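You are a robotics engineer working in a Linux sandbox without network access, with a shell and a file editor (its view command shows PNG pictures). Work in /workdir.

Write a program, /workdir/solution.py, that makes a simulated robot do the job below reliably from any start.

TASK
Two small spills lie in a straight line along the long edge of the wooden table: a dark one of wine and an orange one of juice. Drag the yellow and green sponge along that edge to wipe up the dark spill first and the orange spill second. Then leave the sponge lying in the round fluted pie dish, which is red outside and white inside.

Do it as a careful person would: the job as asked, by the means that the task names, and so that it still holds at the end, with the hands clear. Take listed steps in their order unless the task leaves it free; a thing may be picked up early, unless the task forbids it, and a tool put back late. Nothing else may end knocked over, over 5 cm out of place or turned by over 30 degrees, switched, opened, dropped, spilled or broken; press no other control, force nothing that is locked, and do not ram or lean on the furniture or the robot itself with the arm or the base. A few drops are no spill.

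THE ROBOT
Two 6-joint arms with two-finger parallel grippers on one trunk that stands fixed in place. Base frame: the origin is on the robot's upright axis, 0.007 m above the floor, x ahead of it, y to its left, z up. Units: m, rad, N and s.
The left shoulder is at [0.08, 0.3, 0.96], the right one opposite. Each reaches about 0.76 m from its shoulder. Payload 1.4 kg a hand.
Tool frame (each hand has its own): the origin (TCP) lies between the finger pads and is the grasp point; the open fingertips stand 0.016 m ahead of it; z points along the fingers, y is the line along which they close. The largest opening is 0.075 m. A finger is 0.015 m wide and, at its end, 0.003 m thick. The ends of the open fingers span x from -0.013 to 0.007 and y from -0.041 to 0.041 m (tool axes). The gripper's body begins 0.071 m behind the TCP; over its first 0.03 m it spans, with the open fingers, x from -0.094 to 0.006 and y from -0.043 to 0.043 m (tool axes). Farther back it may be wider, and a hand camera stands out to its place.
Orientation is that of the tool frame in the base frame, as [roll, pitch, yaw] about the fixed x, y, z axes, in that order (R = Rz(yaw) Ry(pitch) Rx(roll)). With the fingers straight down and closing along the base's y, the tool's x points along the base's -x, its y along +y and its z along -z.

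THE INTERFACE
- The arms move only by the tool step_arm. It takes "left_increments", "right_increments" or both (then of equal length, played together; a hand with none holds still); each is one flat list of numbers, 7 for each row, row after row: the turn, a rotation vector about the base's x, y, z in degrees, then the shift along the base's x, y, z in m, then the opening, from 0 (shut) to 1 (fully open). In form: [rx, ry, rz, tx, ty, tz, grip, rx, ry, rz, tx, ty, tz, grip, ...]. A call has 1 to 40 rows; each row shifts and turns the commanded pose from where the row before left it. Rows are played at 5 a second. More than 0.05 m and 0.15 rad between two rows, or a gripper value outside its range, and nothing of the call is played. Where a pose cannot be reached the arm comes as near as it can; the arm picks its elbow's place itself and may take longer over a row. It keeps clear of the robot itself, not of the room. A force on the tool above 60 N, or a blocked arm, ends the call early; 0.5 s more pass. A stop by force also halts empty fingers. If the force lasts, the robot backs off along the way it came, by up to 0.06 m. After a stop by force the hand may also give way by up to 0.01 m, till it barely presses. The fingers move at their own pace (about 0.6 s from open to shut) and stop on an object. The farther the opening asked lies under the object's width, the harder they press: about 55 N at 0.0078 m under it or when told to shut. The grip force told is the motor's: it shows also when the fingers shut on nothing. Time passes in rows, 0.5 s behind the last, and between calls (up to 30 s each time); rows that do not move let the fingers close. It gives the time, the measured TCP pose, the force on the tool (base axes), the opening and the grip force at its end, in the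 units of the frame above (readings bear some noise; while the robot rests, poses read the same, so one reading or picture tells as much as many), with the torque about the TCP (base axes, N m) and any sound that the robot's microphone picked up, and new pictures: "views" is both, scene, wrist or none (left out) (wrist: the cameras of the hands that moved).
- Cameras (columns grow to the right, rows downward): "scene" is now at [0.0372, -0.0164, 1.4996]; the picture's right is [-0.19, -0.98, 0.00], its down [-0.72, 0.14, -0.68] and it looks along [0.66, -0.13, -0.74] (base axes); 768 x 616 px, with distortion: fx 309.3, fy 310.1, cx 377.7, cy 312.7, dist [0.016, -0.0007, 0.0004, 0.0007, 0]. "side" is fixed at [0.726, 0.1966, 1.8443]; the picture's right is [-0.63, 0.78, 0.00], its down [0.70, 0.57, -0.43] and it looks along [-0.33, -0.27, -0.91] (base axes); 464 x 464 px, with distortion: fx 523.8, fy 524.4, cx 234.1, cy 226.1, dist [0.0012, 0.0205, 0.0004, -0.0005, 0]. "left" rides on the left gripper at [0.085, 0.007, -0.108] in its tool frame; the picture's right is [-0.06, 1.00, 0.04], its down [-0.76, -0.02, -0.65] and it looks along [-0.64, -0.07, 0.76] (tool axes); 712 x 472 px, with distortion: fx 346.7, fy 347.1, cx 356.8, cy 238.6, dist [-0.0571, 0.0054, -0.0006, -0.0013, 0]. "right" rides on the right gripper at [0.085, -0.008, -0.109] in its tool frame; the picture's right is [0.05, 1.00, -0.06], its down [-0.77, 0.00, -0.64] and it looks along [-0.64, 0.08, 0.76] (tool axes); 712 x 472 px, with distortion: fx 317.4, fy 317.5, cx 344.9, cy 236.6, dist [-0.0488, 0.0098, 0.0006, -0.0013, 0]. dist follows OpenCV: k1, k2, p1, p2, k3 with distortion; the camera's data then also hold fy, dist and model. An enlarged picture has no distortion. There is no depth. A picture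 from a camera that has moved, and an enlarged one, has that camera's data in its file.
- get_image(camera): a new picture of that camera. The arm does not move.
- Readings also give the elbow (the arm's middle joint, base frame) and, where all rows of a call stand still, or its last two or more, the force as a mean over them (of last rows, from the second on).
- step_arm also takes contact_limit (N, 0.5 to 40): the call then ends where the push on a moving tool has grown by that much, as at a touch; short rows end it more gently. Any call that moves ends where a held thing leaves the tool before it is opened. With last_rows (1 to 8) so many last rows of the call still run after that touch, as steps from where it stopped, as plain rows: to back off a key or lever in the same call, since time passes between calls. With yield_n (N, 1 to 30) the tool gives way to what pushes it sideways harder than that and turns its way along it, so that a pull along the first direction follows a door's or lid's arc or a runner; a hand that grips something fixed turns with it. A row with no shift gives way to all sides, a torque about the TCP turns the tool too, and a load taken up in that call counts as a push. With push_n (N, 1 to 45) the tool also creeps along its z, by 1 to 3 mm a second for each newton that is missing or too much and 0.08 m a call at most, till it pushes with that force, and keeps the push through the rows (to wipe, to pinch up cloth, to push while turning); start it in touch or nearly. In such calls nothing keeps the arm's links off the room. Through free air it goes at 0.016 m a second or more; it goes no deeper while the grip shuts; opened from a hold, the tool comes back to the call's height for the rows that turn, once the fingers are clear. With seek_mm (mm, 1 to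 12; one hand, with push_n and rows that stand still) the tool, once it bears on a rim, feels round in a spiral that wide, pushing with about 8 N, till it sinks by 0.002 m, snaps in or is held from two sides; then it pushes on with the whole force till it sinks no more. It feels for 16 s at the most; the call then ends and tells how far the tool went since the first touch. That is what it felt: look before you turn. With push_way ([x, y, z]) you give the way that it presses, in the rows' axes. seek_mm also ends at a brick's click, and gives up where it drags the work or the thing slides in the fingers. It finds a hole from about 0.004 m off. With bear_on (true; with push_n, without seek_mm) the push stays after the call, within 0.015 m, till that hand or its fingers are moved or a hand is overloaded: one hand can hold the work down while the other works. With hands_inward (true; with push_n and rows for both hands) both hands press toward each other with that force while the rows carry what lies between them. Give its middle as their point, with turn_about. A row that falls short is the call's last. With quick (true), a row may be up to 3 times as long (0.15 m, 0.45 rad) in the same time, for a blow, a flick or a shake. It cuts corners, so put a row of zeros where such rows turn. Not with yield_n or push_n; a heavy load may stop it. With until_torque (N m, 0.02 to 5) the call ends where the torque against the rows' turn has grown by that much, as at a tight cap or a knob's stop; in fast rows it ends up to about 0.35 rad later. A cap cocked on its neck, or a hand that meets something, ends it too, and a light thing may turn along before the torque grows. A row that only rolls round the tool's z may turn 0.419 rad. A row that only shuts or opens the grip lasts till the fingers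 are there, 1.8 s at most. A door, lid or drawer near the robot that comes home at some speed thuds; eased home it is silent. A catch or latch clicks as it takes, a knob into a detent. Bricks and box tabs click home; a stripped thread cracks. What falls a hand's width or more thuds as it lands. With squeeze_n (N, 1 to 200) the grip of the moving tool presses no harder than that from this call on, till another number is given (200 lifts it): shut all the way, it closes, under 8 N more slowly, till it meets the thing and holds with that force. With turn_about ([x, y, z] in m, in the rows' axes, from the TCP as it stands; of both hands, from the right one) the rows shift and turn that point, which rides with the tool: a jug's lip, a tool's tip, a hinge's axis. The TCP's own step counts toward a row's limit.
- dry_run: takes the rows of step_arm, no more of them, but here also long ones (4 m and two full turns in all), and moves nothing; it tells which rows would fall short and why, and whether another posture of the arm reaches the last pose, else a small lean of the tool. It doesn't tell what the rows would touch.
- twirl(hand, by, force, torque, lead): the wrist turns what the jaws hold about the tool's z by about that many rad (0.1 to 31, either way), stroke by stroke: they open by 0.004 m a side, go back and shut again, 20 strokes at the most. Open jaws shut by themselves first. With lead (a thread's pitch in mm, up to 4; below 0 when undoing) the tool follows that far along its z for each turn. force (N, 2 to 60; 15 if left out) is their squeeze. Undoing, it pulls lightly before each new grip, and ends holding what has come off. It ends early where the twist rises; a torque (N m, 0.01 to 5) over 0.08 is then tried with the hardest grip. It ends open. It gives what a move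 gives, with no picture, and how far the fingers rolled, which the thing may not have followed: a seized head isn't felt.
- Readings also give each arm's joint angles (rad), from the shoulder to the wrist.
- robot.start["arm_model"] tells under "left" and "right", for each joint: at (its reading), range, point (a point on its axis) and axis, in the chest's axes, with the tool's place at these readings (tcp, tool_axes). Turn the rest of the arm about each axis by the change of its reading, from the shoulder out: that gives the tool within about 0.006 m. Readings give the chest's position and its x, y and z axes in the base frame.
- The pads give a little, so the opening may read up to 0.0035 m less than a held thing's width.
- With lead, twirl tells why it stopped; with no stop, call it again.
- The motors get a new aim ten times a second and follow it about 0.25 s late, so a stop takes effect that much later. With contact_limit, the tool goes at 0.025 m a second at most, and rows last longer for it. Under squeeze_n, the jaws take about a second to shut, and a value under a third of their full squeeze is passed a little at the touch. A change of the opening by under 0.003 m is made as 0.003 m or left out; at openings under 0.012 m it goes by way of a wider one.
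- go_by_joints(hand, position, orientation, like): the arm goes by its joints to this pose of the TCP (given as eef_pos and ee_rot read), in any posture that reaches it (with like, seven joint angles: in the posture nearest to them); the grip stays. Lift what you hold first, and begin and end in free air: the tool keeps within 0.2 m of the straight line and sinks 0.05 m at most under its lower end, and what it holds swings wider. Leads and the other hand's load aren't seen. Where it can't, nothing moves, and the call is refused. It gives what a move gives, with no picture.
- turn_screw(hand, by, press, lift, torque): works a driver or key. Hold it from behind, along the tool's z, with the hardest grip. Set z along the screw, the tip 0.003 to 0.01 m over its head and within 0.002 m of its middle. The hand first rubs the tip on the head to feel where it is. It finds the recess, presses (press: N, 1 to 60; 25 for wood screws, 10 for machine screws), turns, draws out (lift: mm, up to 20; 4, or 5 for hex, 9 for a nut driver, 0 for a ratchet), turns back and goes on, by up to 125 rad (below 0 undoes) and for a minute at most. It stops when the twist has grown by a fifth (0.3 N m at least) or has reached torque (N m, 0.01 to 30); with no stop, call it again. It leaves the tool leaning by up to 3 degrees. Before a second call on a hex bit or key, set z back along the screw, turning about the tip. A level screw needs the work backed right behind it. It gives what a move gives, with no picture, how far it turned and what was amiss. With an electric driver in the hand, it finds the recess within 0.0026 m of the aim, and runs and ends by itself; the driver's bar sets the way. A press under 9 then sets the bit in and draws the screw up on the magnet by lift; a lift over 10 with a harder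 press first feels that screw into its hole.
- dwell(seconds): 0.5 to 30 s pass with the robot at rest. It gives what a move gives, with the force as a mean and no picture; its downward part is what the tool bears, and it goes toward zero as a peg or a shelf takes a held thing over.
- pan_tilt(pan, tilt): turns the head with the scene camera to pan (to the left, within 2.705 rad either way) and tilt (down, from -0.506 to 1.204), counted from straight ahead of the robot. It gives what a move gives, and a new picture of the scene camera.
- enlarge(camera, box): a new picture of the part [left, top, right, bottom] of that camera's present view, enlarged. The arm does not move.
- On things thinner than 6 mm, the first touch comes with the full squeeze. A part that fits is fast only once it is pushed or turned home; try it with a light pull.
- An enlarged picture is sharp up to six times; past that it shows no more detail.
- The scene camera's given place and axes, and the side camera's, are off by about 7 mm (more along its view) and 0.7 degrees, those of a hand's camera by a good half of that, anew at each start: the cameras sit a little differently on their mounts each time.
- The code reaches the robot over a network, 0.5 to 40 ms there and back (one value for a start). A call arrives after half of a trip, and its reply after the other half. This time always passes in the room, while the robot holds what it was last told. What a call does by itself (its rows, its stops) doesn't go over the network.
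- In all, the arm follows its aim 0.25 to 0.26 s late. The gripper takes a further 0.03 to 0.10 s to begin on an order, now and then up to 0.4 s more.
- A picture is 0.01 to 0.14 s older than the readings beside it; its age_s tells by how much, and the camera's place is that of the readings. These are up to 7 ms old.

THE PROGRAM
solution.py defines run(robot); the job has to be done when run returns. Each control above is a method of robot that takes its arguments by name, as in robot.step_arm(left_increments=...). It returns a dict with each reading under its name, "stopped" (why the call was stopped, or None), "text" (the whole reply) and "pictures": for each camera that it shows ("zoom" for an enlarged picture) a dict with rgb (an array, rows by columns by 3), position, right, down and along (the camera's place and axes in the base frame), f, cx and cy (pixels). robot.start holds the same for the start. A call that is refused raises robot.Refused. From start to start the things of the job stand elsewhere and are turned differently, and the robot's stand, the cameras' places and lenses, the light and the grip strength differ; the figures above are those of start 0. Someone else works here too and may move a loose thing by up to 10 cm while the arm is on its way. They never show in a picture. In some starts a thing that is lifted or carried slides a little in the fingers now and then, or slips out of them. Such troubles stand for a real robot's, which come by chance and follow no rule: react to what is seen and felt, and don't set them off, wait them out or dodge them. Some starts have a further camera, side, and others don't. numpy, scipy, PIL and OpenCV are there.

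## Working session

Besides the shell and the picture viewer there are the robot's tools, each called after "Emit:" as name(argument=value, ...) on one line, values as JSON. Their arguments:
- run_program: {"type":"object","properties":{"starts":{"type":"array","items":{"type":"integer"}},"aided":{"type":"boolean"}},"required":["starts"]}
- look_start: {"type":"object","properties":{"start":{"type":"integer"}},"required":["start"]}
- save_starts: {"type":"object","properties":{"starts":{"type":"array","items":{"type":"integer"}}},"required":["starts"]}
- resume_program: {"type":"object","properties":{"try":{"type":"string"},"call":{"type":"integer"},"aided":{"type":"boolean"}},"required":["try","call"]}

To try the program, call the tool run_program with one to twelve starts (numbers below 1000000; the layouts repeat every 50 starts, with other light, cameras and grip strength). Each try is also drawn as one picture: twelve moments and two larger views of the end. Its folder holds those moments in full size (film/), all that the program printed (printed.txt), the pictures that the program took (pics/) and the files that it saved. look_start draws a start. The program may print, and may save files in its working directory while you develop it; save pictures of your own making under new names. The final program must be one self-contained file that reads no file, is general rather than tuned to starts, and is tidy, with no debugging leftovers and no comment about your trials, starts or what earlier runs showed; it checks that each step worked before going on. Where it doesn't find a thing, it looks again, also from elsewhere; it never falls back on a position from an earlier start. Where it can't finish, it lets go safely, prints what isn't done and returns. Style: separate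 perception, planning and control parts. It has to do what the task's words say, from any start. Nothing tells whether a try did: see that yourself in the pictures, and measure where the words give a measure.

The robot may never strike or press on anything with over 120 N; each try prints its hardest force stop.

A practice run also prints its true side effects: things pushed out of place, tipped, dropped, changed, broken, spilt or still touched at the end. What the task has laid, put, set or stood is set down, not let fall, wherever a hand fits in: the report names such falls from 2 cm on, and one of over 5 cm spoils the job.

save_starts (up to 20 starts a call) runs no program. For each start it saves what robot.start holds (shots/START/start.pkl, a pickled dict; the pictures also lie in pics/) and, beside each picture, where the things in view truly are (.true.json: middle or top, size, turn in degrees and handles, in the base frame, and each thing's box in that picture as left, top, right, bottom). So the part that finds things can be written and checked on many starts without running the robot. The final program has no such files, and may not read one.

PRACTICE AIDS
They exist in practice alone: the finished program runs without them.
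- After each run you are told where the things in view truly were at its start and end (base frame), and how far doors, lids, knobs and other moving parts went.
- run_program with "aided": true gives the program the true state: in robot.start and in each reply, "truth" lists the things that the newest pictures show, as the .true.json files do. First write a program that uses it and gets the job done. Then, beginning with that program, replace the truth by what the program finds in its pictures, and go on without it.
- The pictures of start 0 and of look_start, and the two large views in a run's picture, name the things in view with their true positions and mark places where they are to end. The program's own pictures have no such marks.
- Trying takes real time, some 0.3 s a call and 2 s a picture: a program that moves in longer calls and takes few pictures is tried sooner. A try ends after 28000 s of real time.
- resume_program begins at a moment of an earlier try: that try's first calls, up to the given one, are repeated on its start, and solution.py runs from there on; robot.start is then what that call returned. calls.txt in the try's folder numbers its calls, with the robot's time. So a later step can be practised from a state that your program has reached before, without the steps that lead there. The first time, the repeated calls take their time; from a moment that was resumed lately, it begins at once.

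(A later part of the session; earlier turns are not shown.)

```bash
cd /workdir && cat src/d_ctrl.py dev/trace.py dev/common.py dev/p1.py; ls data shots runs
```

```text
# ======================================================================================
# Control
# ======================================================================================

BRISK, STEADY, SLOW, CREEP = 0.035, 0.022, 0.012, 0.007   # m a row
SET_FORCE, DRAG_FORCE, WIPE_FORCE = 2.0, 2.7, 4.5        # N
SPONGE_FRICTION = 0.8


class Rig:
    """Moves the arms, and keeps their commanded poses and their latest readings."""

    def __init__(self, robot):
        self.robot, self.reply = robot, robot.start
        self.arms = Arm("left", 1.0), Arm("right", -1.0)
        self.command = {arm: self.pose(arm) for arm in self.arms}
        self.opening = {arm: FULL_OPENING for arm in self.arms}

    def pose(self, arm):
        axes = Rotation.from_euler("xyz", self.reply[f"{arm.name}_ee_rot"]).as_matrix()
        return frame(self.reply[f"{arm.name}_eef_pos"] - arm.error, axes)

    def aim(self, arm):
        return shifted(self.command[arm], -arm.error)

    def width(self, arm):
        return self.reply[f"{arm.name}_grip_width"]

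    def grips(self, arm):
        return self.reply[f"{arm.name}_grip_force"] > 1.0

    def move(self, arm, poses, pace, rest=0):
        """Go through the poses in straight lines, then stand still for some rows."""
        poses = list(poses)
        while poses or rest:
            aim, rows, legs = self.aim(arm), [], []
            for leg, pose in enumerate(poses):
                shift, spin = difference(aim, pose)
                count = int(np.ceil(max(length(shift), length(spin) / 4) / pace - 1e-6))
                rows += [np.r_[np.degrees(spin), shift] / max(count, 1)] * count
                legs += [leg] * count
                aim = pose
            stop = self.play(arm, rows + [np.zeros(6)] * rest)
            if stop is None:
                self.command[arm] = shifted(aim, arm.error)
                return
            poses = poses[legs[stop]:] if stop < len(legs) else [aim]

    def play(self, arm, rows):
        """Play the rows; returns the one at which a mere squashing of the sponge stopped them, if any."""
        for first in range(0, len(rows), 40):
            values = [float(value) for row in rows[first:first + 40] for value in (*row, self.opening[arm] / FULL_OPENING)]
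            self.reply = self.robot.step_arm(**{f"{arm.name}_increments": values})
            reason = self.reply["stopped"] or ("out of reach" if "out of reach" in self.reply["text"] else None)
            if reason:
                self.command[arm] = shifted(self.pose(arm), arm.error)
                squashed = re.search(r"row (\d+).*held thing left", reason)
                if squashed and self.grips(arm):
                    return first + int(squashed[1]) - 1
                raise Setback(f"the {arm.name} arm stopped: {reason}")
        return None

    def set_opening(self, arm, opening):
        self.opening[arm] = opening
        self.move(arm, [], SLOW, rest=3)

    def settle_at(self, arm, pose, pace):
        """Go to a pose, and correct the command until the readings agree with it; returns what is missing."""
        self.move(arm, [pose], pace, rest=1)
        for _ in range(3):
            error = place_of(pose) - place_of(self.pose(arm))
            if length(error) < 0.003:
                break
            self.move(arm, [shifted(self.aim(arm), np.clip(0.8 * error, -0.008, 0.008))], pace, rest=1)
        return place_of(pose) - place_of(self.pose(arm))

    def slide(self, arm, tools, force, pace):
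        """Press the sponge on the table at the first pose, and pull it through the others."""
        commands = [pressing(arm, tools[0], -force * UP)]
        for start, end in zip(tools, tools[1:]):
            way = place_of(end) - place_of(start)
            push = force * (SPONGE_FRICTION * way / length(way) - UP)
            commands += [pressing(arm, tool, push) for tool in (start, *between(start, end, 1 + int(length(way) / 0.06)))]
        self.move(arm, commands + [pressing(arm, tools[-1], -force / 2 * UP)], pace, rest=1)


# ======================================================================================
# The job
# ======================================================================================

MOST_STEPS, MOST_SETBACKS = 50, 12


class Job:
    def __init__(self, robot):
        self.rig = Rig(robot)
        self.eyes = Eyes(self.rig)
        self.scene = self.eyes.scene
        self.grips = list_grips(self.rig.arms)
        self.hold = None       # the Grip or Pin of the hand that is away from its rest
        self.carrying = False

    def run(self):
        for arm in self.rig.arms:
            self.rig.move(arm, first_way_to_rest(arm, self.rig.pose(arm)), BRISK)
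        setbacks, step = 0, self.advance
        for _ in range(MOST_STEPS):
            try:
                if step():
                    print("The sponge lies in the pie dish.")
                    return
                step = self.advance
            except (Setback, self.rig.robot.Refused) as setback:
                print(f"Setback: {setback}.")
                setbacks, step = setbacks + 1, self.withdraw
                if setbacks == MOST_SETBACKS:
                    break
        self.give_up()

    def advance(self):
        """Do the next step; returns whether the whole job is seen to be done."""
        scene = self.scene
        if self.carrying:
            move = Planner(scene, self.grips).proceed(self.hold, self.rig.aim(self.hold.arm))
        else:
            self.eyes.survey()
            if not scene.spills and scene.dish.holds(scene.sponge):
                return True
            move = Planner(scene, self.grips).begin()
        steps = {"take": self.take, "wipe": self.wipe, "place": self.place, "set aside": self.set_aside,
                 "drag": self.drag, "drag over": self.drag}
        steps[move.purpose](move)
        return False

    def calibrate(self, expected, tolerance):
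        """Tie the hand's readings to the map by where its camera sees the sponge; returns the sponge's pose."""
        seen = self.eyes.measure_sponge(self.hold.arm, expected)
        if seen is None or travel(expected, seen) > tolerance:
            raise Setback("the hand's camera does not show the sponge where it was")
        self.hold.arm.error += place_of(seen) - place_of(expected)
        return frame(place_of(expected), axes_of(seen))

    def approach(self, move):
        """Bring the hand just above the sponge, looking twice on the way; returns the tool's pose at the sponge."""
        rig, hold, arm = self.rig, move.hold, move.hold.arm
        self.hold = hold
        rig.move(arm, move.route, BRISK, rest=2)
        if sponge_has_moved(self.eyes.glance(), move.sponges[0]):
            raise Setback("the sponge has been moved")
        sponge = self.calibrate(move.sponges[0], 0.075)
        space = Workspace(self.scene)
        route = space.route(arm, rig.aim(arm), hold.backed_off(sponge @ hold.tool), hold.opening)
        if route is None or space.handling_cost(hold, move.sponges).max() >= BLOCKED:
            raise Setback("the hand has no room at the sponge")
        rig.opening[arm] = hold.opening
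        rig.move(arm, route, STEADY)
        rig.settle_at(arm, hold.backed_off(sponge @ hold.tool, 0.6), SLOW)
        return self.calibrate(sponge, 0.025) @ hold.tool

    def take(self, move):
        rig, arm, tool = self.rig, move.hold.arm, self.approach(move)
        rig.settle_at(arm, move.hold.backed_off(tool, 0.45), SLOW)
        if length(rig.settle_at(arm, tool, SLOW)) > 0.008:
            move.hold.cost += 1.0
            raise Setback("the fingers did not get down beside the sponge")
        self.carrying = True
        rig.set_opening(arm, GRIP_WIDTH)
        self.carry([shifted(tool, CARRY * UP)], SLOW)

    def drag(self, move):
        tool = self.approach(move)
        if move.purpose == "drag over":
            self.scene.spills[0].wipes += 1
        self.rig.slide(move.hold.arm, shifted(tool, place_of(move.sponges) - place_of(move.sponges[0])), DRAG_FORCE, CREEP)
        self.withdraw()

    def carry(self, route, pace=STEADY):
        self.rig.move(self.hold.arm, route, pace)
        if not self.rig.grips(self.hold.arm):
            raise Setback("the sponge is not between the fingers")

    def wipe(self, move):
        spill, tools = self.scene.spills[0], move.sponges @ self.hold.tool
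        self.carry(move.route)
        spill.wipes += 1
        self.rig.slide(self.hold.arm, tools, WIPE_FORCE, SLOW)
        self.carry([shifted(tools[-1], CARRY * UP)], SLOW)
        route = way_out_of_sight(self.scene, self.hold, self.rig.aim(self.hold.arm))
        if route is not None:
            self.carry(route)
        if route is None or not self.eyes.update_spills(self.eyes.glance()):
            self.withdraw()

    def place(self, move):
        centre = self.scene.dish.centre
        self.carry(move.route)
        self.eyes.glance()
        if length(self.scene.dish.centre - centre) < 0.012:
            self.withdraw(move.sponges[-1])

    def set_aside(self, move):
        self.carry(move.route)
        self.withdraw(move.sponges[-1])

    def withdraw(self, sponge=None):
        """Set the sponge down, in the given pose or where it is, let go, and return to rest."""
        rig, hold, scene = self.rig, self.hold, self.scene
        if hold is None:
            return
        arm, carrying, self.carrying = hold.arm, self.carrying, False
        if carrying and rig.grips(arm):
            if sponge is None:
                held = hold.sponge_at(rig.pose(arm))
                sponge = lying(place_of(held), scene.height + DISH_FLOOR * scene.dish.holds(held), yaw_of(held))
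            rig.move(arm, [pressing(arm, sponge @ hold.tool, -SET_FORCE * UP)], SLOW, rest=1)
        if rig.opening[arm] == GRIP_WIDTH:
            rig.set_opening(arm, FULL_OPENING)
        if place_of(rig.pose(arm))[2] < scene.height + SPONGE[2] + CARRY:
            rig.move(arm, [shifted(rig.pose(arm), 0.005 * UP), hold.backed_off(rig.pose(arm), 1.2)], SLOW)
        route = Workspace(scene, caution=0.015).route(arm, rig.aim(arm), rest_pose(arm), rig.opening[arm])
        if route is None:
            raise Setback("the hand has no free way back")
        rig.move(arm, route, BRISK)
        rig.opening[arm], self.hold = FULL_OPENING, None

    def give_up(self):
        try:
            self.withdraw()
        except (Setback, self.rig.robot.Refused) as setback:
            print(f"Setback: {setback}.")
        spills = [spill.name for spill in self.scene.spills] if self.scene.spills is not None else ["wine", "juice"]
        print("Not done:", ", ".join([f"wiping up the {name} spill" for name in spills] + ["leaving the sponge in the pie dish"]))


def run(robot):
    Job(robot).run()


# ---------------- dev only ----------------
def hs(m):
    h=m.hold; T=h.tool if isinstance(h,Grip) else m.sponges[0]@h.tool
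    z=T[:3,2]; lean=np.degrees(np.arccos(-z[2])); az=np.degrees(np.arctan2(z[1],z[0]))
    if isinstance(h,Grip): return f"{h.arm.name[0].upper()}grip{lean*np.sign(z[0]+1e-9):.0f}/{abs(T[0,3])*1000:.0f}"
    r=tool_axes(az,lean).T@T[:3,:3]
    return f"{h.arm.name[0].upper()}pin({az:.0f},{lean:.0f},{np.degrees(np.arctan2(r[1,0],r[0,0])):.0f})"
def run(robot):
    import sys, pickle, time, traceback
    out = sys.stdout
    sys.stdout = open('log.txt', 'w', buffering=1)
    np.set_printoptions(linewidth=200, suppress=True, precision=3)
    brief = []
    def ps(p): return 'None' if p is None else f"({p[0,3]:.3f},{p[1,3]:.3f},{p[2,3]:.3f},{np.degrees(yaw_of(p))%180:.0f})"
    first = {}
    def ts(r):
        o = ''
        for s in r.get('truth', []):
            if s['name']=='sponge':
                c=np.array(s['corners']);e=[c[1]-c[0]+c[2]-c[3],c[2]-c[1]+c[3]-c[0]];L=[np.linalg.norm(x[:2]) for x in e];k=int(np.argmax(L))
                o += f"truth {s['centre']} {np.degrees(np.arctan2(e[k][1],e[k][0]))%180:.0f} top {s['top_z']} "
            elif s['name'] in ('pie dish', 'wine glass'):
                old = first.setdefault(s['name'], [])
                if not any(length(np.array(s['centre']) - c) < 0.002 for c in old): old.append(np.array(s['centre'])); o += f"NEW {s['name']} {s['centre']} "
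        return o
    shots = []
    class R:
        start = robot.start; Refused = robot.Refused
        def __getattr__(s, name):
            def f(**k):
                r = getattr(robot, name)(**k)
                if r.get('stopped'): print('    STOPPED', r['stopped'])
                if 'sound' in r['text'] or 'hear' in r['text']: print('    SOUND', [l for l in r['text'].split('\n') if 'sound' in l or 'hear' in l])
                if r.get('pictures'):
                    print(f'  pic{len(shots)}', name, k.get('camera'), ts(r))
                    shots.append(dict(name=name, pictures=r['pictures'], truth=r.get('truth'), reply={a: b for a, b in job.rig.reply.items() if a != 'pictures'}, errors=[a.error.copy() for a in job.rig.arms],
                        scene=pickle.loads(pickle.dumps(__import__('dataclasses').asdict(job.scene)))))
                return r
            return f
    job = Job(R())
    def wrap(cls, name, before=None, after=None):
        old = getattr(cls, name)
        def f(*a, **k):
            if before: before(*a, **k)
            r = old(*a, **k)
            if after: after(r, *a, **k)
            return r
        setattr(cls, name, f)
    def moved(r, s, arm, *a, **k):
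        d, w = difference(s.aim(arm), s.pose(arm)); q = s.reply; hand = arm.name
        print(f"    t={q['t']:.1f} {hand} at {place_of(s.pose(arm))} err {(d*1000).round()} rot {np.degrees(w).round(1)} F {q[hand+'_force']} w {q[hand+'_grip_width']} {q[hand+'_grip_force']}")
    wrap(Rig, 'move', None, moved)
    def mv(m, *a):
        print(m.purpose, hs(m), *[ps(p) for p in m.sponges], 'via', *[ps(p) for p in m.route])
        brief.append({'take': hs(m), 'drag': hs(m), 'drag over': hs(m)}.get(m.purpose, m.purpose.split()[-1]) + (':' + job.scene.spills[0].name if m.purpose in ('wipe', 'drag over') else ''))
    for n in ('begin', 'proceed'): wrap(Planner, n, None, mv)
    def ms(r, s, h, e):
        shots[-1]['expected'] = e
        print('  measured', ps(r), 'expected', ps(e), 'error so far', h.error)
    wrap(Eyes, 'measure_sponge', None, ms)
    def sp(c): return ' '.join(f"{p.name} {p.area.centre} wet {(p.wet.centre*1000).round()} {(p.wet.half*1000).round()}" for p in c.spills)
    def sv(r, s, *a):
        c = s.scene; print('  scene sponge', ps(c.sponge), 'dish', c.dish.centre, round(c.dish.radius, 3), 'glasses', *c.glasses, sp(c))
    wrap(Eyes, 'survey', None, sv); wrap(Eyes, 'glance', None, sv)
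    wrap(Eyes, 'update_spills', None, lambda r, s, p: print('  spill visible', r, sp(s.scene)))
    wrap(Setback, '__init__', lambda s, t: brief.append('[' + t[:70] + ']'))
    wrap(Job, 'give_up', lambda s, *a: brief.append('GIVE UP'))
    try:
        job.run()
    except Exception:
        print(traceback.format_exc()); brief.append('CRASH ' + traceback.format_exc()[-400:])
    for s in shots:
        for p in s['pictures'].values(): p.pop('rgb')
    pickle.dump(shots, open('shots.pkl', 'wb'))
    print(' '.join(brief)); sys.stdout = out; print(' '.join(brief))
import glob,pickle,json,sys,time
src=''.join(open(f).read() for f in sorted(glob.glob('/workdir/src/*.py')))
open('/tmp/sol.py','w').write(src); sys.path.insert(0,'/tmp')
from sol import *
import sol
np.set_printoptions(linewidth=200,suppress=True,precision=3)
def mont(ims,cols,w=None,name='/workdir/m.png'):
    if w: ims=[cv2.resize(i,(w,int(i.shape[0]*w/i.shape[1])),interpolation=cv2.INTER_AREA) for i in ims]
    H=max(i.shape[0] for i in ims); W=max(i.shape[1] for i in ims)
    ims=[np.pad(i,((0,H-i.shape[0]),(0,W-i.shape[1]),(0,0))) for i in ims]
    while len(ims)%cols: ims.append(np.zeros_like(ims[0]))
    cv2.imwrite(name,np.vstack([np.hstack(ims[r:r+cols]) for r in range(0,len(ims),cols)])[:,:,::-1])
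def label(im,t,s=0.6):
    im=np.ascontiguousarray(im); cv2.putText(im,str(t),(3,int(28*s)),0,s,(0,255,0),1 if s<0.8 else 2); return im
def sps(s):
    c=np.array(s['corners']);e=[c[1]-c[0]+c[2]-c[3],c[2]-c[1]+c[3]-c[0]];L=[np.linalg.norm(x[:2]) for x in e];k=int(np.argmax(L))
    return np.array(s['centre']), np.arctan2(e[k][1],e[k][0])%np.pi
def dataset(only=None):
    for n in sorted(int(f.split('/')[-1][:-4]) for f in glob.glob('/workdir/data/*.pkl')):
        if not only or n in only: yield n,pickle.load(open(f'/workdir/data/{n}.pkl','rb'))
def truth(d):
    t=d['start_truth']; dish=[x for x in t if x['name']=='pie dish'][0]
    return dict(z=dish['foot_top_z'][0],dish=dish,sponge=sps([x for x in t if x['name']=='sponge'][0]),glasses=np.array([x['centre'][:2] for x in t if x['name']=='wine glass']))
class FakeRobot:
    class Refused(Exception): pass
    def __init__(s,d): s.d=d; s.start=d['scene']
    def get_image(s,camera): return s.d['scene']
    def pan_tilt(s,**k): print('PAN'); return s.d['scene']
    def enlarge(s,**k): return s.d['table']
def hs(m):
    h=m.hold; T=h.tool if isinstance(h,Grip) else m.sponges[0]@h.tool
    z=T[:3,2]; lean=np.degrees(np.arccos(-z[2])); az=np.degrees(np.arctan2(z[1],z[0]))
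    if isinstance(h,Grip): return f"{h.arm.name[0].upper()}grip{lean*np.sign(z[0]+1e-9):.0f}/{abs(T[0,3])*1000:.0f}"
    r=tool_axes(az,lean).T@T[:3,:3]
    return f"{h.arm.name[0].upper()}pin({az:.0f},{lean:.0f},{np.degrees(np.arctan2(r[1,0],r[0,0])):.0f})"
def ps(p): return f"({p[0,3]:.3f},{p[1,3]:.3f},{p[2,3]:.3f},{np.degrees(yaw_of(p)):.0f})"
def loadpic(path):
    d=json.load(open(path+'.json')); d['rgb']=cv2.imread(path+'.png')[:,:,::-1].copy(); return d
from common import *
for n,d in dataset([int(a) for a in sys.argv[1:]]):
    t=truth(d); J=Job(FakeRobot(d)); t0=time.time(); J.eyes.survey(); sc=J.scene
    for arm in J.rig.arms: arm.error+=at_height(t['sponge'][0],t['z'])-place_of(sc.sponge)
    o=f'{n} g{len(sc.glasses)} '; hold=None; k=0
    try:
      for k in range(16):
        P=Planner(sc,J.grips)
        m=P.begin() if hold is None else P.proceed(hold,tool)
        h=m.hold; c=P.space.arm_cost(h.arm,m.sponges@h.tool,GRIP_WIDTH if m.purpose=='wipe' else h.opening).max()
        if hold is None and P.space.route(h.arm,m.route[-1],h.backed_off(m.sponges[0]@h.tool),h.opening) is None: o+=' NOROUTE'
        if m.purpose=='take': hold=h; tool=shifted(m.sponges[0]@h.tool,CARRY*UP); o+=f'| {hs(m)} {c:.1f}'
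        elif m.purpose.startswith('drag'):
            sc.sponge=m.sponges[-1]; o+=f'| {hs(m)} {m.purpose}{ps(sc.sponge)} {c:.1f} '
            if m.purpose=='drag over': sc.spills.pop(0)
        elif m.purpose=='wipe':
            tool=shifted(m.sponges[-1]@h.tool,CARRY*UP); sp=sc.spills[0]
            r=way_out_of_sight(sc,h,tool)
            o+=f" wipe(y{np.degrees(yaw_of(m.sponges[0])-sp.area.yaw)%180:.0f} {sp.area.to_local(place_of(m.sponges[0]))[0]:.2f}) {c:.1f}"; sc.spills.pop(0)
            if r is None: hold=None; sc.sponge=m.sponges[-1]; o+=' letgo '
            else: tool=r[-1]
        elif m.purpose=='set aside': hold=None; sc.sponge=m.sponges[0]; o+=f' aside{ps(sc.sponge)} {c:.1f} '
        else:
            s=m.sponges[-1]; o+=f' place off{length(place_of(s)[:2]-sc.dish.centre):.2f} tilt{np.degrees(np.arccos(s[2,2])):.0f} {c:.1f}'; break
    except Setback as e: o+=' !!! '+str(e)
    print(o.replace(',0.900',''),f'[{(time.time()-t0)/(k+1):.1f}s]',flush=True)
data:
0.pkl
1.pkl
10.pkl
11.pkl
12.pkl
13.pkl
14.pkl
15.pkl
16.pkl
17.pkl
18.pkl
19.pkl
20.pkl
21.pkl
22.pkl
23.pkl
24.pkl
25.pkl
26.pkl
27.pkl
28.pkl
29.pkl
30.pkl
31.pkl
32.pkl
33.pkl
34.pkl
35.pkl
36.pkl
37.pkl
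38.pkl
39.pkl
4.pkl
5.pkl
52.pkl
53.pkl
56.pkl
57.pkl
58.pkl
6.pkl
74.pkl
80.pkl
81.pkl
9.pkl

runs:
003_start0
004_start23
005_start26
005_start4
006_start26
006_start4
007_start0
007_start1
007_start10
007_start11
007_start2
007_start3
007_start4
007_start5
007_start6
007_start7
007_start8
007_start9
008_start12
008_start13
008_start14
008_start15
008_start16
008_start17
008_start18
008_start19
008_start52
008_start53
008_start57
008_start58
009_start20
009_start21
009_start22
009_start23
009_start24
009_start25
009_start26
009_start27
009_start28
009_start29
009_start30
009_start31
010_start32
010_start33
010_start34
010_start35
010_start36
010_start37
010_start38
010_start39
010_start56
010_start74
010_start80
010_start81
011_start0
012_start0
013_start1
013_start11
013_start14
013_start5
014_start11
014_start14
014_start17
014_start28
015_start1
015_start10
015_start12
015_start16
015_start36
016_start11
016_start32
016_start35
017_start32
017_start35
017_start36
017_start85
018_start32

shots:
0
1
10
11
12
13
14
15
16
17
18
19
2
20
21
22
23
24
25
26
27
28
29
3
30
31
32
33
34
35
36
37
38
39
4
5
6
7
8
9
```

```bash
cd /workdir && cat src/*.py dev/trace.py > solution.py && python -c "import solution" && cat dev/mont.py
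```

```text
import sys,cv2,numpy as np
# usage: mont.py cols width files...
cols=int(sys.argv[1]); w=int(sys.argv[2]); fs=sys.argv[3:]
ims=[]
for f in fs:
    im=cv2.imread(f); im=cv2.resize(im,(w,int(im.shape[0]*w/im.shape[1])),interpolation=cv2.INTER_AREA)
    cv2.putText(im,'/'.join(f.replace('/pics','').split('/')[-2:])[-30:],(3,14),0,0.45,(0,255,0),1); ims.append(im)
while len(ims)%cols: ims.append(np.zeros_like(ims[-1]))
rows=[]
for r in range(0,len(ims),cols):
    h=max(i.shape[0] for i in ims[r:r+cols]); rows.append(np.hstack([np.pad(i,((0,h-i.shape[0]),(0,0),(0,0))) for i in ims[r:r+cols]]))
cv2.imwrite('/workdir/m.png',np.vstack(rows))
```

Emit:
run_program(starts=[0,1,4,6,9,12], aided=true)

```text
start 0: the program ran to its end; ended at 104 s after 57 calls; force stops 0; side effects: none; picture: runs/019_start0/film.png
truly, at the start (base frame, m): sponge middle [0.485, -0.246, 0.909]; pie dish middle [0.677, 0.079, 0.914], turned 1.0 degrees; wine glass middle [0.582, 0.276, 0.945], turned 144.0 degrees; wine glass middle [0.603, -0.287, 0.945], turned 68.0 degrees
truly, at the end (base frame, m): sponge middle [0.623, 0.098, 0.916]; pie dish middle [0.677, 0.079, 0.914], turned 1.0 degrees
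Rgrip42/0 wipe:wine wipe:juice aside Lgrip42/0 place

start 1: the program ran to its end; ended at 120 s after 61 calls; force stops 0; side effects: none; picture: runs/019_start1/film.png
truly, at the start (base frame, m): sponge middle [0.545, -0.092, 0.923]; pie dish middle [0.646, 0.168, 0.931], turned -70.0 degrees; wine glass middle [0.444, 0.395, 0.959], turned 83.0 degrees; wine glass middle [0.617, -0.205, 0.959], turned 110.0 degrees
truly, at the end (base frame, m): sponge middle [0.614, 0.181, 0.931]; pie dish middle [0.646, 0.168, 0.931], turned -70.0 degrees; wine glass middle [0.444, 0.395, 0.959], turned 83.0 degrees
Rgrip42/0 wipe:wine aside Lgrip42/0 wipe:juice wipe:juice place

start 4: the program ran to its end; ended at 100 s after 49 calls; force stops 0; side effects: none; picture: runs/019_start4/film.png
truly, at the start (base frame, m): sponge middle [0.732, -0.092, 0.913]; pie dish middle [0.627, 0.155, 0.918], turned -154.0 degrees; wine glass middle [0.478, 0.387, 0.95], turned 97.0 degrees; wine glass middle [0.602, -0.259, 0.95], turned 42.0 degrees
truly, at the end (base frame, m): sponge middle [0.613, 0.152, 0.92]; pie dish middle [0.627, 0.155, 0.918], turned -154.0 degrees; wine glass middle [0.478, 0.387, 0.95], turned 97.0 degrees
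Rpin(-0,62,88) Lgrip42/20 wipe:wine wipe:juice place

start 6: the program ran to its end; ended at 112 s after 55 calls; force stops 0; side effects: none; picture: runs/019_start6/film.png
truly, at the start (base frame, m): sponge middle [0.609, 0.137, 0.922]; pie dish middle [0.413, -0.187, 0.928], turned 77.0 degrees; wine glass middle [0.5, 0.186, 0.958], turned -72.0 degrees; wine glass middle [0.532, -0.351, 0.958], turned -100.0 degrees
truly, at the end (base frame, m): sponge middle [0.381, -0.199, 0.929]; pie dish middle [0.424, -0.186, 0.928], turned 77.0 degrees; wine glass middle [0.532, -0.351, 0.958], turned -100.0 degrees
Rpin(45,68,88):wine Rpin(45,45,-70):juice Rgrip42/20 wipe:juice place

start 9: the program ran to its end; ended at 104 s after 50 calls; force stops 0; side effects: none; picture: runs/019_start9/film.png
truly, at the start (base frame, m): sponge middle [0.688, -0.048, 0.916]; pie dish middle [0.642, 0.242, 0.923], turned 82.0 degrees; wine glass middle [0.54, 0.438, 0.952], turned 137.0 degrees; wine glass middle [0.597, -0.138, 0.952], turned 143.0 degrees
truly, at the end (base frame, m): sponge middle [0.619, 0.238, 0.923]; pie dish middle [0.642, 0.242, 0.923], turned 82.0 degrees; wine glass middle [0.54, 0.438, 0.952], turned 137.0 degrees
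Lpin(-45,68,88) Lgrip42/20 wipe:wine wipe:juice place

start 12: the program ran to its end; ended at 288 s after 156 calls; force stops 0; side effects: none; picture: runs/019_start12/film.png
truly, at the start (base frame, m): sponge middle [0.359, 0.1, 0.921]; pie dish middle [0.421, -0.162, 0.927], turned -12.0 degrees; wine glass middle [0.517, 0.204, 0.957], turned -53.0 degrees; wine glass middle [0.561, -0.434, 0.957], turned -96.0 degrees
truly, at the end (base frame, m): sponge middle [0.647, -0.107, 0.921]; pie dish middle [0.421, -0.162, 0.927], turned -12.0 degrees; wine glass middle [0.561, -0.434, 0.957], turned -96.0 degrees
Lgrip42/0 aside Lgrip42/0 aside Rpin(30,54,88):wine Rpin(45,54,-70):wine Lgrip42/20 aside Rgrip42/20 wipe:juice [the right arm stopped: out of reach] [the right arm stopped: out of reach] Rgrip42/20 [the hand's camera does not show the sponge where it was] Rgrip42/20 [the hand's camera does not show the sponge where it was] Rgrip42/20 [the hand's camera does not show the sponge where it was] Rgrip42/20 [the hand's camera does not show the sponge where it was] Rgrip42/20 [the hand's camera does not show the sponge where it was] Rgrip42/20 [the hand's camera does not show the sponge where it was] Rgrip42/20 [the hand's camera does not show the sponge where it was] Rgrip42/20 [the hand's camera does not show the sponge where it was] Rgrip42/20 [the hand's camera does not show the sponge where it was] Rgrip42/20 [the hand's camera does not show the sponge where it was] GIVE UP
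```

View /workdir/runs/019_start0/film.png

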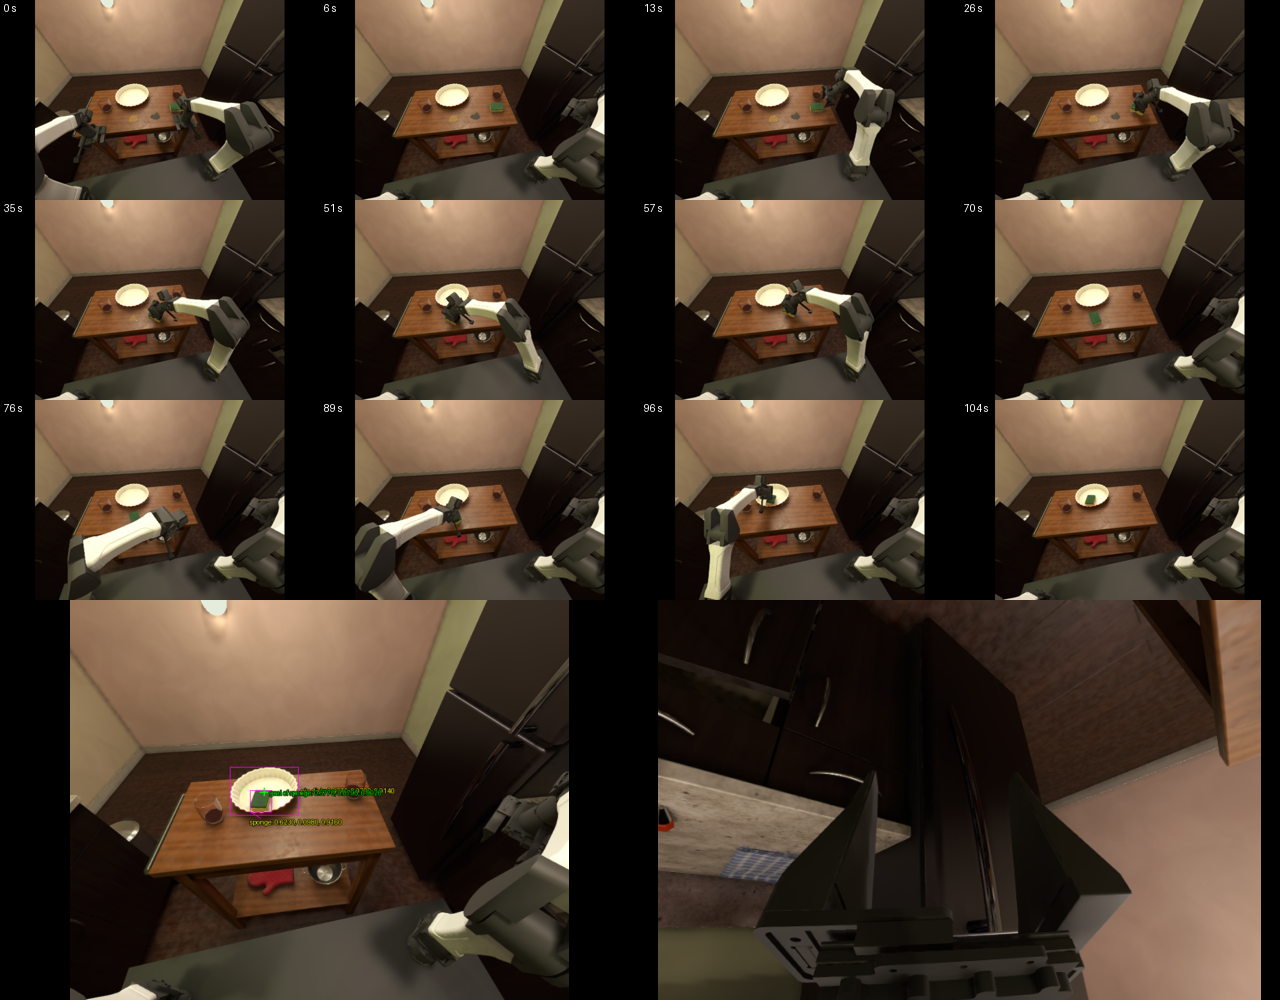

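```bash
cd /workdir && cat runs/019_start0/log.txt | cut -c1-220; ls runs/019_start0 runs/019_start0/pics
```

```text
    t=3.0 left at [0.201 0.504 1.058] err [-3. -1. -2.] rot [-0.   0.5 -0. ] F [-1.7, -4.8, -5.9] w 0.0749 0.0
    t=5.8 right at [ 0.202 -0.503  1.058] err [-1.  2. -2.] rot [ 0.4  0.4 -0.1] F [-1.4, 4.0, -5.1] w 0.0749 0.1
  pic0 get_image scene truth [0.485, -0.246, 0.909] 84 top 0.924 NEW pie dish [0.677, 0.079, 0.914] 
  pic1 enlarge scene truth [0.485, -0.246, 0.909] 84 top 0.924 
  scene sponge (0.479,-0.245,0.900,84) dish [0.66 0.07] 0.132 glasses [ 0.595 -0.285] [0.57  0.262] wine [ 0.442 -0.078] wet [0. 0.] [35. 32.] juice [0.452 0.078] wet [0. 0.] [32. 30.]
take Rgrip42/0 (0.479,-0.245,0.900,84) via (0.203,-0.505,1.060,125) (0.203,-0.505,1.060,125) (0.463,-0.283,0.986,84)
    t=13.1 right at [ 0.462 -0.285  0.987] err [-1. -2.  1.] rot [-0.5 -0.1 -0.2] F [-2.8, 0.2, 0.0] w 0.0749 0.1
  pic2 enlarge scene truth [0.485, -0.246, 0.909] 84 top 0.924 NEW wine glass [0.603, -0.287, 0.945] 
  scene sponge (0.479,-0.245,0.900,84) dish [0.66 0.07] 0.132 glasses [0.568 0.262] [ 0.6  -0.28] wine [ 0.442 -0.078] wet [0. 0.] [35. 32.] juice [0.452 0.078] wet [0. 0.] [32. 30.]
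  pic3 get_image right truth [0.485, -0.246, 0.909] 84 top 0.924 
  measured (0.487,-0.238,0.892,84) expected (0.479,-0.245,0.900,84) error so far [0. 0. 0.]
    t=14.3 right at [ 0.472 -0.281  0.989] err [-3. -2.  2.] rot [-0.6 -0.   0.2] F [-9.8, 1.0, -3.8] w 0.0749 0.0
    t=15.6 right at [ 0.476 -0.269  0.962] err [-0. -3. -0.] rot [-0.6 -0.1  0.1] F [2.5, -0.6, 1.3] w 0.0749 0.0
    t=16.5 right at [ 0.477 -0.266  0.962] err [ 0. -3. -0.] rot [-0.6 -0.1  0.1] F [2.4, -1.9, 1.1] w 0.0749 0.0
  pic4 get_image right truth [0.485, -0.246, 0.909] 84 top 0.924 
  measured (0.478,-0.246,0.899,84) expected (0.479,-0.245,0.900,84) error so far [ 0.008  0.007 -0.008]
    t=17.5 right at [ 0.477 -0.263  0.957] err [-0. -2.  4.] rot [-0.6 -0.   0. ] F [-0.2, -0.5, 1.9] w 0.0749 0.0
    t=18.4 right at [ 0.478 -0.261  0.953] err [ 1. -3.  3.] rot [-0.5 -0.3  0.2] F [-0.2, -0.8, 2.4] w 0.0749 0.1
    t=19.7 right at [ 0.48  -0.248  0.929] err [ 1. -3.  4.] rot [-0.5 -0.6  0.2] F [0.6, -0.4, 2.2] w 0.0749 0.0
    t=20.6 right at [ 0.478 -0.245  0.925] err [ 0. -2.  3.] rot [-0.5 -0.2  0.2] F [5.0, -0.9, 2.4] w 0.0749 0.1
    t=21.9 right at [ 0.478 -0.245  0.924] err [-0. -1.  3.] rot [-0.  -0.2  0.2] F [1.5, -1.1, 2.5] w 0.0374 8.1
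    t=23.2 right at [ 0.477 -0.246  0.955] err [-2. -0. -5.] rot [-0.   1.   0.1] F [-6.3, 1.2, -2.6] w 0.0371 6.8
wipe Rgrip42/0 (0.438,-0.238,0.900,56) (0.453,-0.040,0.900,56) (0.437,-0.038,0.900,56) (0.429,-0.147,0.900,56) via (0.479,-0.245,0.960,84) (0.479,-0.245,0.960,84) (0.438,-0.238,0.960,56)
    t=26.2 right at [ 0.439 -0.239  0.958] err [ 1. -0. -2.] rot [0.3 0.5 0.3] F [4.9, -0.2, 0.8] w 0.0371 7.1
    t=37.3 right at [ 0.432 -0.144  0.922] err [11.  7. 10.] rot [ 1.8 -2.9  0.7] F [4.5, 1.4, 1.8] w 0.0374 7.5
    t=38.8 right at [ 0.427 -0.147  0.955] err [-2.  0. -5.] rot [0.  0.9 0.4] F [4.6, 2.3, 0.2] w 0.0371 6.2
    t=39.8 right at [ 0.424 -0.19   0.957] err [ 2. -1. -3.] rot [-0.1  0.1 -0.1] F [5.4, 1.3, 0.2] w 0.0371 6.3
  pic5 enlarge scene truth [0.427, -0.187, 0.942] 53 top 0.962 
  scene sponge (0.479,-0.245,0.900,84) dish [0.66 0.07] 0.132 glasses [0.568 0.262] [ 0.6  -0.28] wine [ 0.442 -0.078] wet [0. 0.] [35. 32.] juice [0.452 0.078] wet [0. 0.] [32. 30.]
The wine spill is wiped up.
  spill visible True juice [0.452 0.078] wet [0. 0.] [32. 30.]
wipe Rgrip42/0 (0.448,-0.082,0.900,56) (0.463,0.117,0.900,56) (0.447,0.118,0.900,56) (0.439,0.009,0.900,56) via (0.422,-0.190,0.960,52) (0.422,-0.190,0.960,52) (0.448,-0.082,0.960,56)
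    t=42.9 right at [ 0.443 -0.084  0.96 ] err [-5. -2.  0.] rot [-0.2  0.4 -0. ] F [-4.6, -3.4, -2.7] w 0.0371 6.8
    t=54.1 right at [0.441 0.015 0.921] err [ 9. 12. 13.] rot [ 2.9 -2.7  0.6] F [0.7, 1.3, 1.3] w 0.0374 7.3
    t=55.6 right at [0.435 0.01  0.95 ] err [ -3.   1. -10.] rot [-0.5  1.2  0.3] F [-0.7, -1.2, -2.8] w 0.0371 6.1
    t=56.9 right at [ 0.463 -0.045  0.956] err [-1. -3. -4.] rot [-0.3  0.7 -0.1] F [-5.7, -2.2, -3.8] w 0.0371 6.5
  pic6 enlarge scene truth [0.465, -0.04, 0.94] 63 top 0.96 NEW wine glass [0.582, 0.276, 0.945] 
  scene sponge (0.479,-0.245,0.900,84) dish [0.66  0.071] 0.132 glasses [0.57  0.262] [ 0.6  -0.28] juice [0.452 0.078] wet [0. 0.] [32. 30.]
The juice spill is wiped up.
  spill visible True 
set aside Rgrip42/0 (0.453,0.064,0.900,15) via (0.465,-0.042,0.960,62) (0.465,-0.042,0.960,62) (0.453,0.064,0.960,15)
    t=60.5 right at [0.452 0.062 0.962] err [-1. -3.  2.] rot [ 0.3 -0.1  0.5] F [0.4, -0.6, 0.4] w 0.0371 6.7
    t=62.1 right at [0.449 0.06  0.923] err [ 2.  1. 14.] rot [ 1.1 -1.4  0.1] F [-1.2, -0.2, 3.0] w 0.0374 7.6
    t=63.5 right at [0.449 0.059 0.923] err [ 2.  0. 13.] rot [ 0.9 -1.4  0.1] F [1.3, 0.6, 1.7] w 0.0749 0.0
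    t=65.8 right at [0.409 0.049 0.988] err [ -1.  -0. -10.] rot [-0.7  0.9  0.5] F [2.3, 0.9, -1.8] w 0.0749 0.1
    t=70.0 right at [ 0.195 -0.513  1.068] err [-1. -2. -1.] rot [-0.2 -0.2 -0.1] F [-1.2, 4.3, -5.1] w 0.0749 0.0
  pic7 enlarge scene truth [0.446, 0.069, 0.909] 16 top 0.924 
  spill visible True 
  scene sponge (0.442,0.062,0.900,16) dish [0.66 0.07] 0.132 glasses [ 0.595 -0.285] [0.57  0.262] 
take Lgrip42/0 (0.442,0.062,0.900,16) via (0.203,0.505,1.060,55) (0.203,0.505,1.060,55) (0.285,-0.062,1.001,16)
    t=76.0 left at [ 0.285 -0.056  1.002] err [0. 5. 1.] rot [-0.7 -0.   0.4] F [-1.4, 5.8, -2.7] w 0.0749 0.1
  pic8 enlarge scene truth [0.446, 0.069, 0.909] 16 top 0.924 
  scene sponge (0.442,0.062,0.900,16) dish [0.66 0.07] 0.132 glasses [ 0.595 -0.285] [0.57  0.262] 
  pic9 get_image left truth [0.446, 0.069, 0.909] 16 top 0.924 
  measured (0.443,0.078,0.904,15) expected (0.442,0.062,0.900,16) error so far [0. 0. 0.]
    t=78.7 left at [0.412 0.054 0.984] err [ 2. -0. -3.] rot [0.4 0.1 0.3] F [6.2, -7.4, 2.7] w 0.0749 0.0
    t=80.0 left at [0.424 0.057 0.968] err [ 2. -1.  6.] rot [-0.6 -0.9  0.2] F [0.2, -0.4, 2.3] w 0.0749 0.1
    t=80.9 left at [0.422 0.058 0.961] err [1. 0. 3.] rot [-0.4 -0.6  0.1] F [-0.5, 0.2, 1.2] w 0.0749 0.0
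  pic10 get_image left truth [0.446, 0.069, 0.909] 16 top 0.924 
  measured (0.443,0.064,0.888,17) expected (0.442,0.062,0.900,15) error so far [0.001 0.015 0.004]
    t=82.1 left at [0.428 0.057 0.957] err [ 0. -1.  4.] rot [-0.6 -0.7 -0.4] F [-0.1, -1.1, 1.6] w 0.0749 0.1
    t=83.0 left at [0.427 0.058 0.953] err [-0. -1.  3.] rot [-0.4 -0.5 -0.3] F [-0.8, -1.0, 0.6] w 0.0749 0.1
    t=84.3 left at [0.444 0.057 0.934] err [ 2. -5.  9.] rot [-1.2 -1.3 -0.2] F [-1.7, -0.4, 2.0] w 0.0749 0.0
    t=85.2 left at [0.446 0.057 0.928] err [  5. -10.  11.] rot [-2.1 -2.  -0.3] F [1.0, -3.1, 3.2] w 0.0749 0.1
    t=86.1 left at [0.445 0.058 0.924] err [  8. -13.   9.] rot [-2.7 -2.4 -0.4] F [1.8, -5.4, 1.7] w 0.0749 0.0
    t=87.0 left at [0.443 0.061 0.925] err [  8. -14.   9.] rot [-2.9 -2.7 -0.3] F [2.8, -7.4, 3.3] w 0.0749 0.1
    t=88.5 left at [0.445 0.061 0.93 ] err [ 11. -14.  14.] rot [-3.3 -3.5 -0.2] F [0.9, -4.3, 4.1] w 0.0371 4.9
    t=89.8 left at [0.439 0.064 0.958] err [-3.  2. -2.] rot [-0.5  0.  -0.3] F [-6.0, 5.8, -1.9] w 0.0365 2.3
place Lgrip42/0 (0.596,0.093,0.981,165) (0.609,0.088,0.945,165) (0.622,0.084,0.908,165) via (0.489,0.068,0.996,179) (0.489,0.068,0.996,179) (0.596,0.093,1.006,165)
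    t=93.4 left at [0.592 0.094 1.009] err [-4.  1.  3.] rot [-0.2 -0.3  0.3] F [3.4, -1.5, 2.2] w 0.0365 2.3
  pic11 enlarge scene truth [0.595, 0.101, 0.981] 170 top 1.012 
  scene sponge (0.442,0.062,0.900,16) dish [0.66  0.068] 0.13 glasses [ 0.595 -0.285] [0.57  0.262] 
    t=95.8 left at [0.62  0.086 0.94 ] err [ 6. -1. 25.] rot [-1.2 -3.3  0.2] F [-7.1, 1.5, 3.6] w 0.0365 2.0
    t=97.1 left at [0.622 0.085 0.94 ] err [ 7. -1. 25.] rot [-1.2 -3.6  0.3] F [-6.7, 3.3, 1.9] w 0.0749 0.1
    t=99.6 left at [0.584 0.097 1.005] err [ 2.  1. -9.] rot [-0.1  0.3 -0.3] F [5.6, -1.4, 0.5] w 0.0749 0.0
    t=103.6 left at [0.199 0.49  1.065] err [-1.  2. -2.] rot [ 0.1 -0.3  0. ] F [-0.7, -3.1, -2.2] w 0.0749 0.0
  pic12 enlarge scene truth [0.623, 0.098, 0.916] 166 top 0.931 
  spill visible True 
  scene sponge (0.613,0.090,0.908,166) dish [0.66 0.07] 0.132 glasses [ 0.595 -0.285] [0.57  0.262] 
The sponge lies in the pie dish.
Rgrip42/0 wipe:wine wipe:juice aside Lgrip42/0 place
runs/019_start0:
calls.txt
film
film.png
log.txt
pics
printed.txt
shots.pkl
solution.py

runs/019_start0/pics:
000_left.json
000_left.png
000_right.json
000_right.png
000_scene.json
000_scene.png
000_side.json
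000_side.png
004_scene.json
004_scene.png
005_zoom.json
005_zoom.png
008_zoom.json
008_zoom.png
009_right.json
009_right.png
013_right.json
013_right.png
029_zoom.json
029_zoom.png
037_zoom.json
037_zoom.png
045_zoom.json
045_zoom.png
048_zoom.json
048_zoom.png
049_left.json
049_left.png
053_left.json
053_left.png
065_zoom.json
065_zoom.png
072_zoom.json
072_zoom.png
```

```bash
cd /workdir && ls runs/019_start0/film; cat dev/h2.py; python dev/mont.py 2 712 runs/019_start0/pics/{009_right,013_right,049_left,053_left}.png
```

```text
00_0s.png
01_6s.png
02_13s.png
03_26s.png
04_35s.png
05_51s.png
06_57s.png
07_70s.png
08_76s.png
09_89s.png
10_96s.png
11_104s.png
from common import *
cases=[]
for r in ('013_start1','013_start14','013_start11','013_start5'):
    S=pickle.load(open(f'/workdir/runs/{r}/shots.pkl','rb')); k=0
    for i,s in enumerate(S):
        for hand in HANDS:
            if hand in s['pictures'] and k<2: cases.append((f'{r} {i}',s['pictures'][hand],s['scene']['sponge'])); k+=1
for r,T in (('014_start28',lying([0.697,-0.155],0.898,np.radians(173))),('014_start17',lying([0.748,-0.079],0.895,np.radians(94))),('014_start11',lying([0.735,-0.146],0.907,np.radians(11))),('014_start14',lying([0.585,-0.057],0.892,np.radians(138)))):
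    for f in sorted(glob.glob(f'/workdir/runs/{r}/pics/*right.png'))[1:3]: cases.append((r+f[-14:-10],loadpic(f[:-4]),T))
ims=[]
for name,d,T in cases:
    p=Picture(d); t0=time.time(); seen=fit_sponge(p,T); im=p.rgb.copy(); c=p.project(place_of(T))
    if seen is not None:
        for b in (0,SPONGE[2]-SCOURER):
            cv2.polylines(im,[cv2.convexHull(p.project(carried(seen,sponge_points(b))).round().astype(np.int32))],True,(255,0,0),1)
        tilt=Rotation.from_rotvec(np.cross(axes_of(seen)[:,2],UP)); c=p.project(place_of(seen)+0.015*UP)
        print(name,'raw',place_of(seen),place_of(seen)-place_of(T),'tilt',np.degrees(tilt.as_rotvec())[:2],round(time.time()-t0,2))
    else: print(name,None)
    ims.append(label(cv2.getRectSubPix(im,(300,300),tuple(map(float,c))),name))
mont(ims,5)
```

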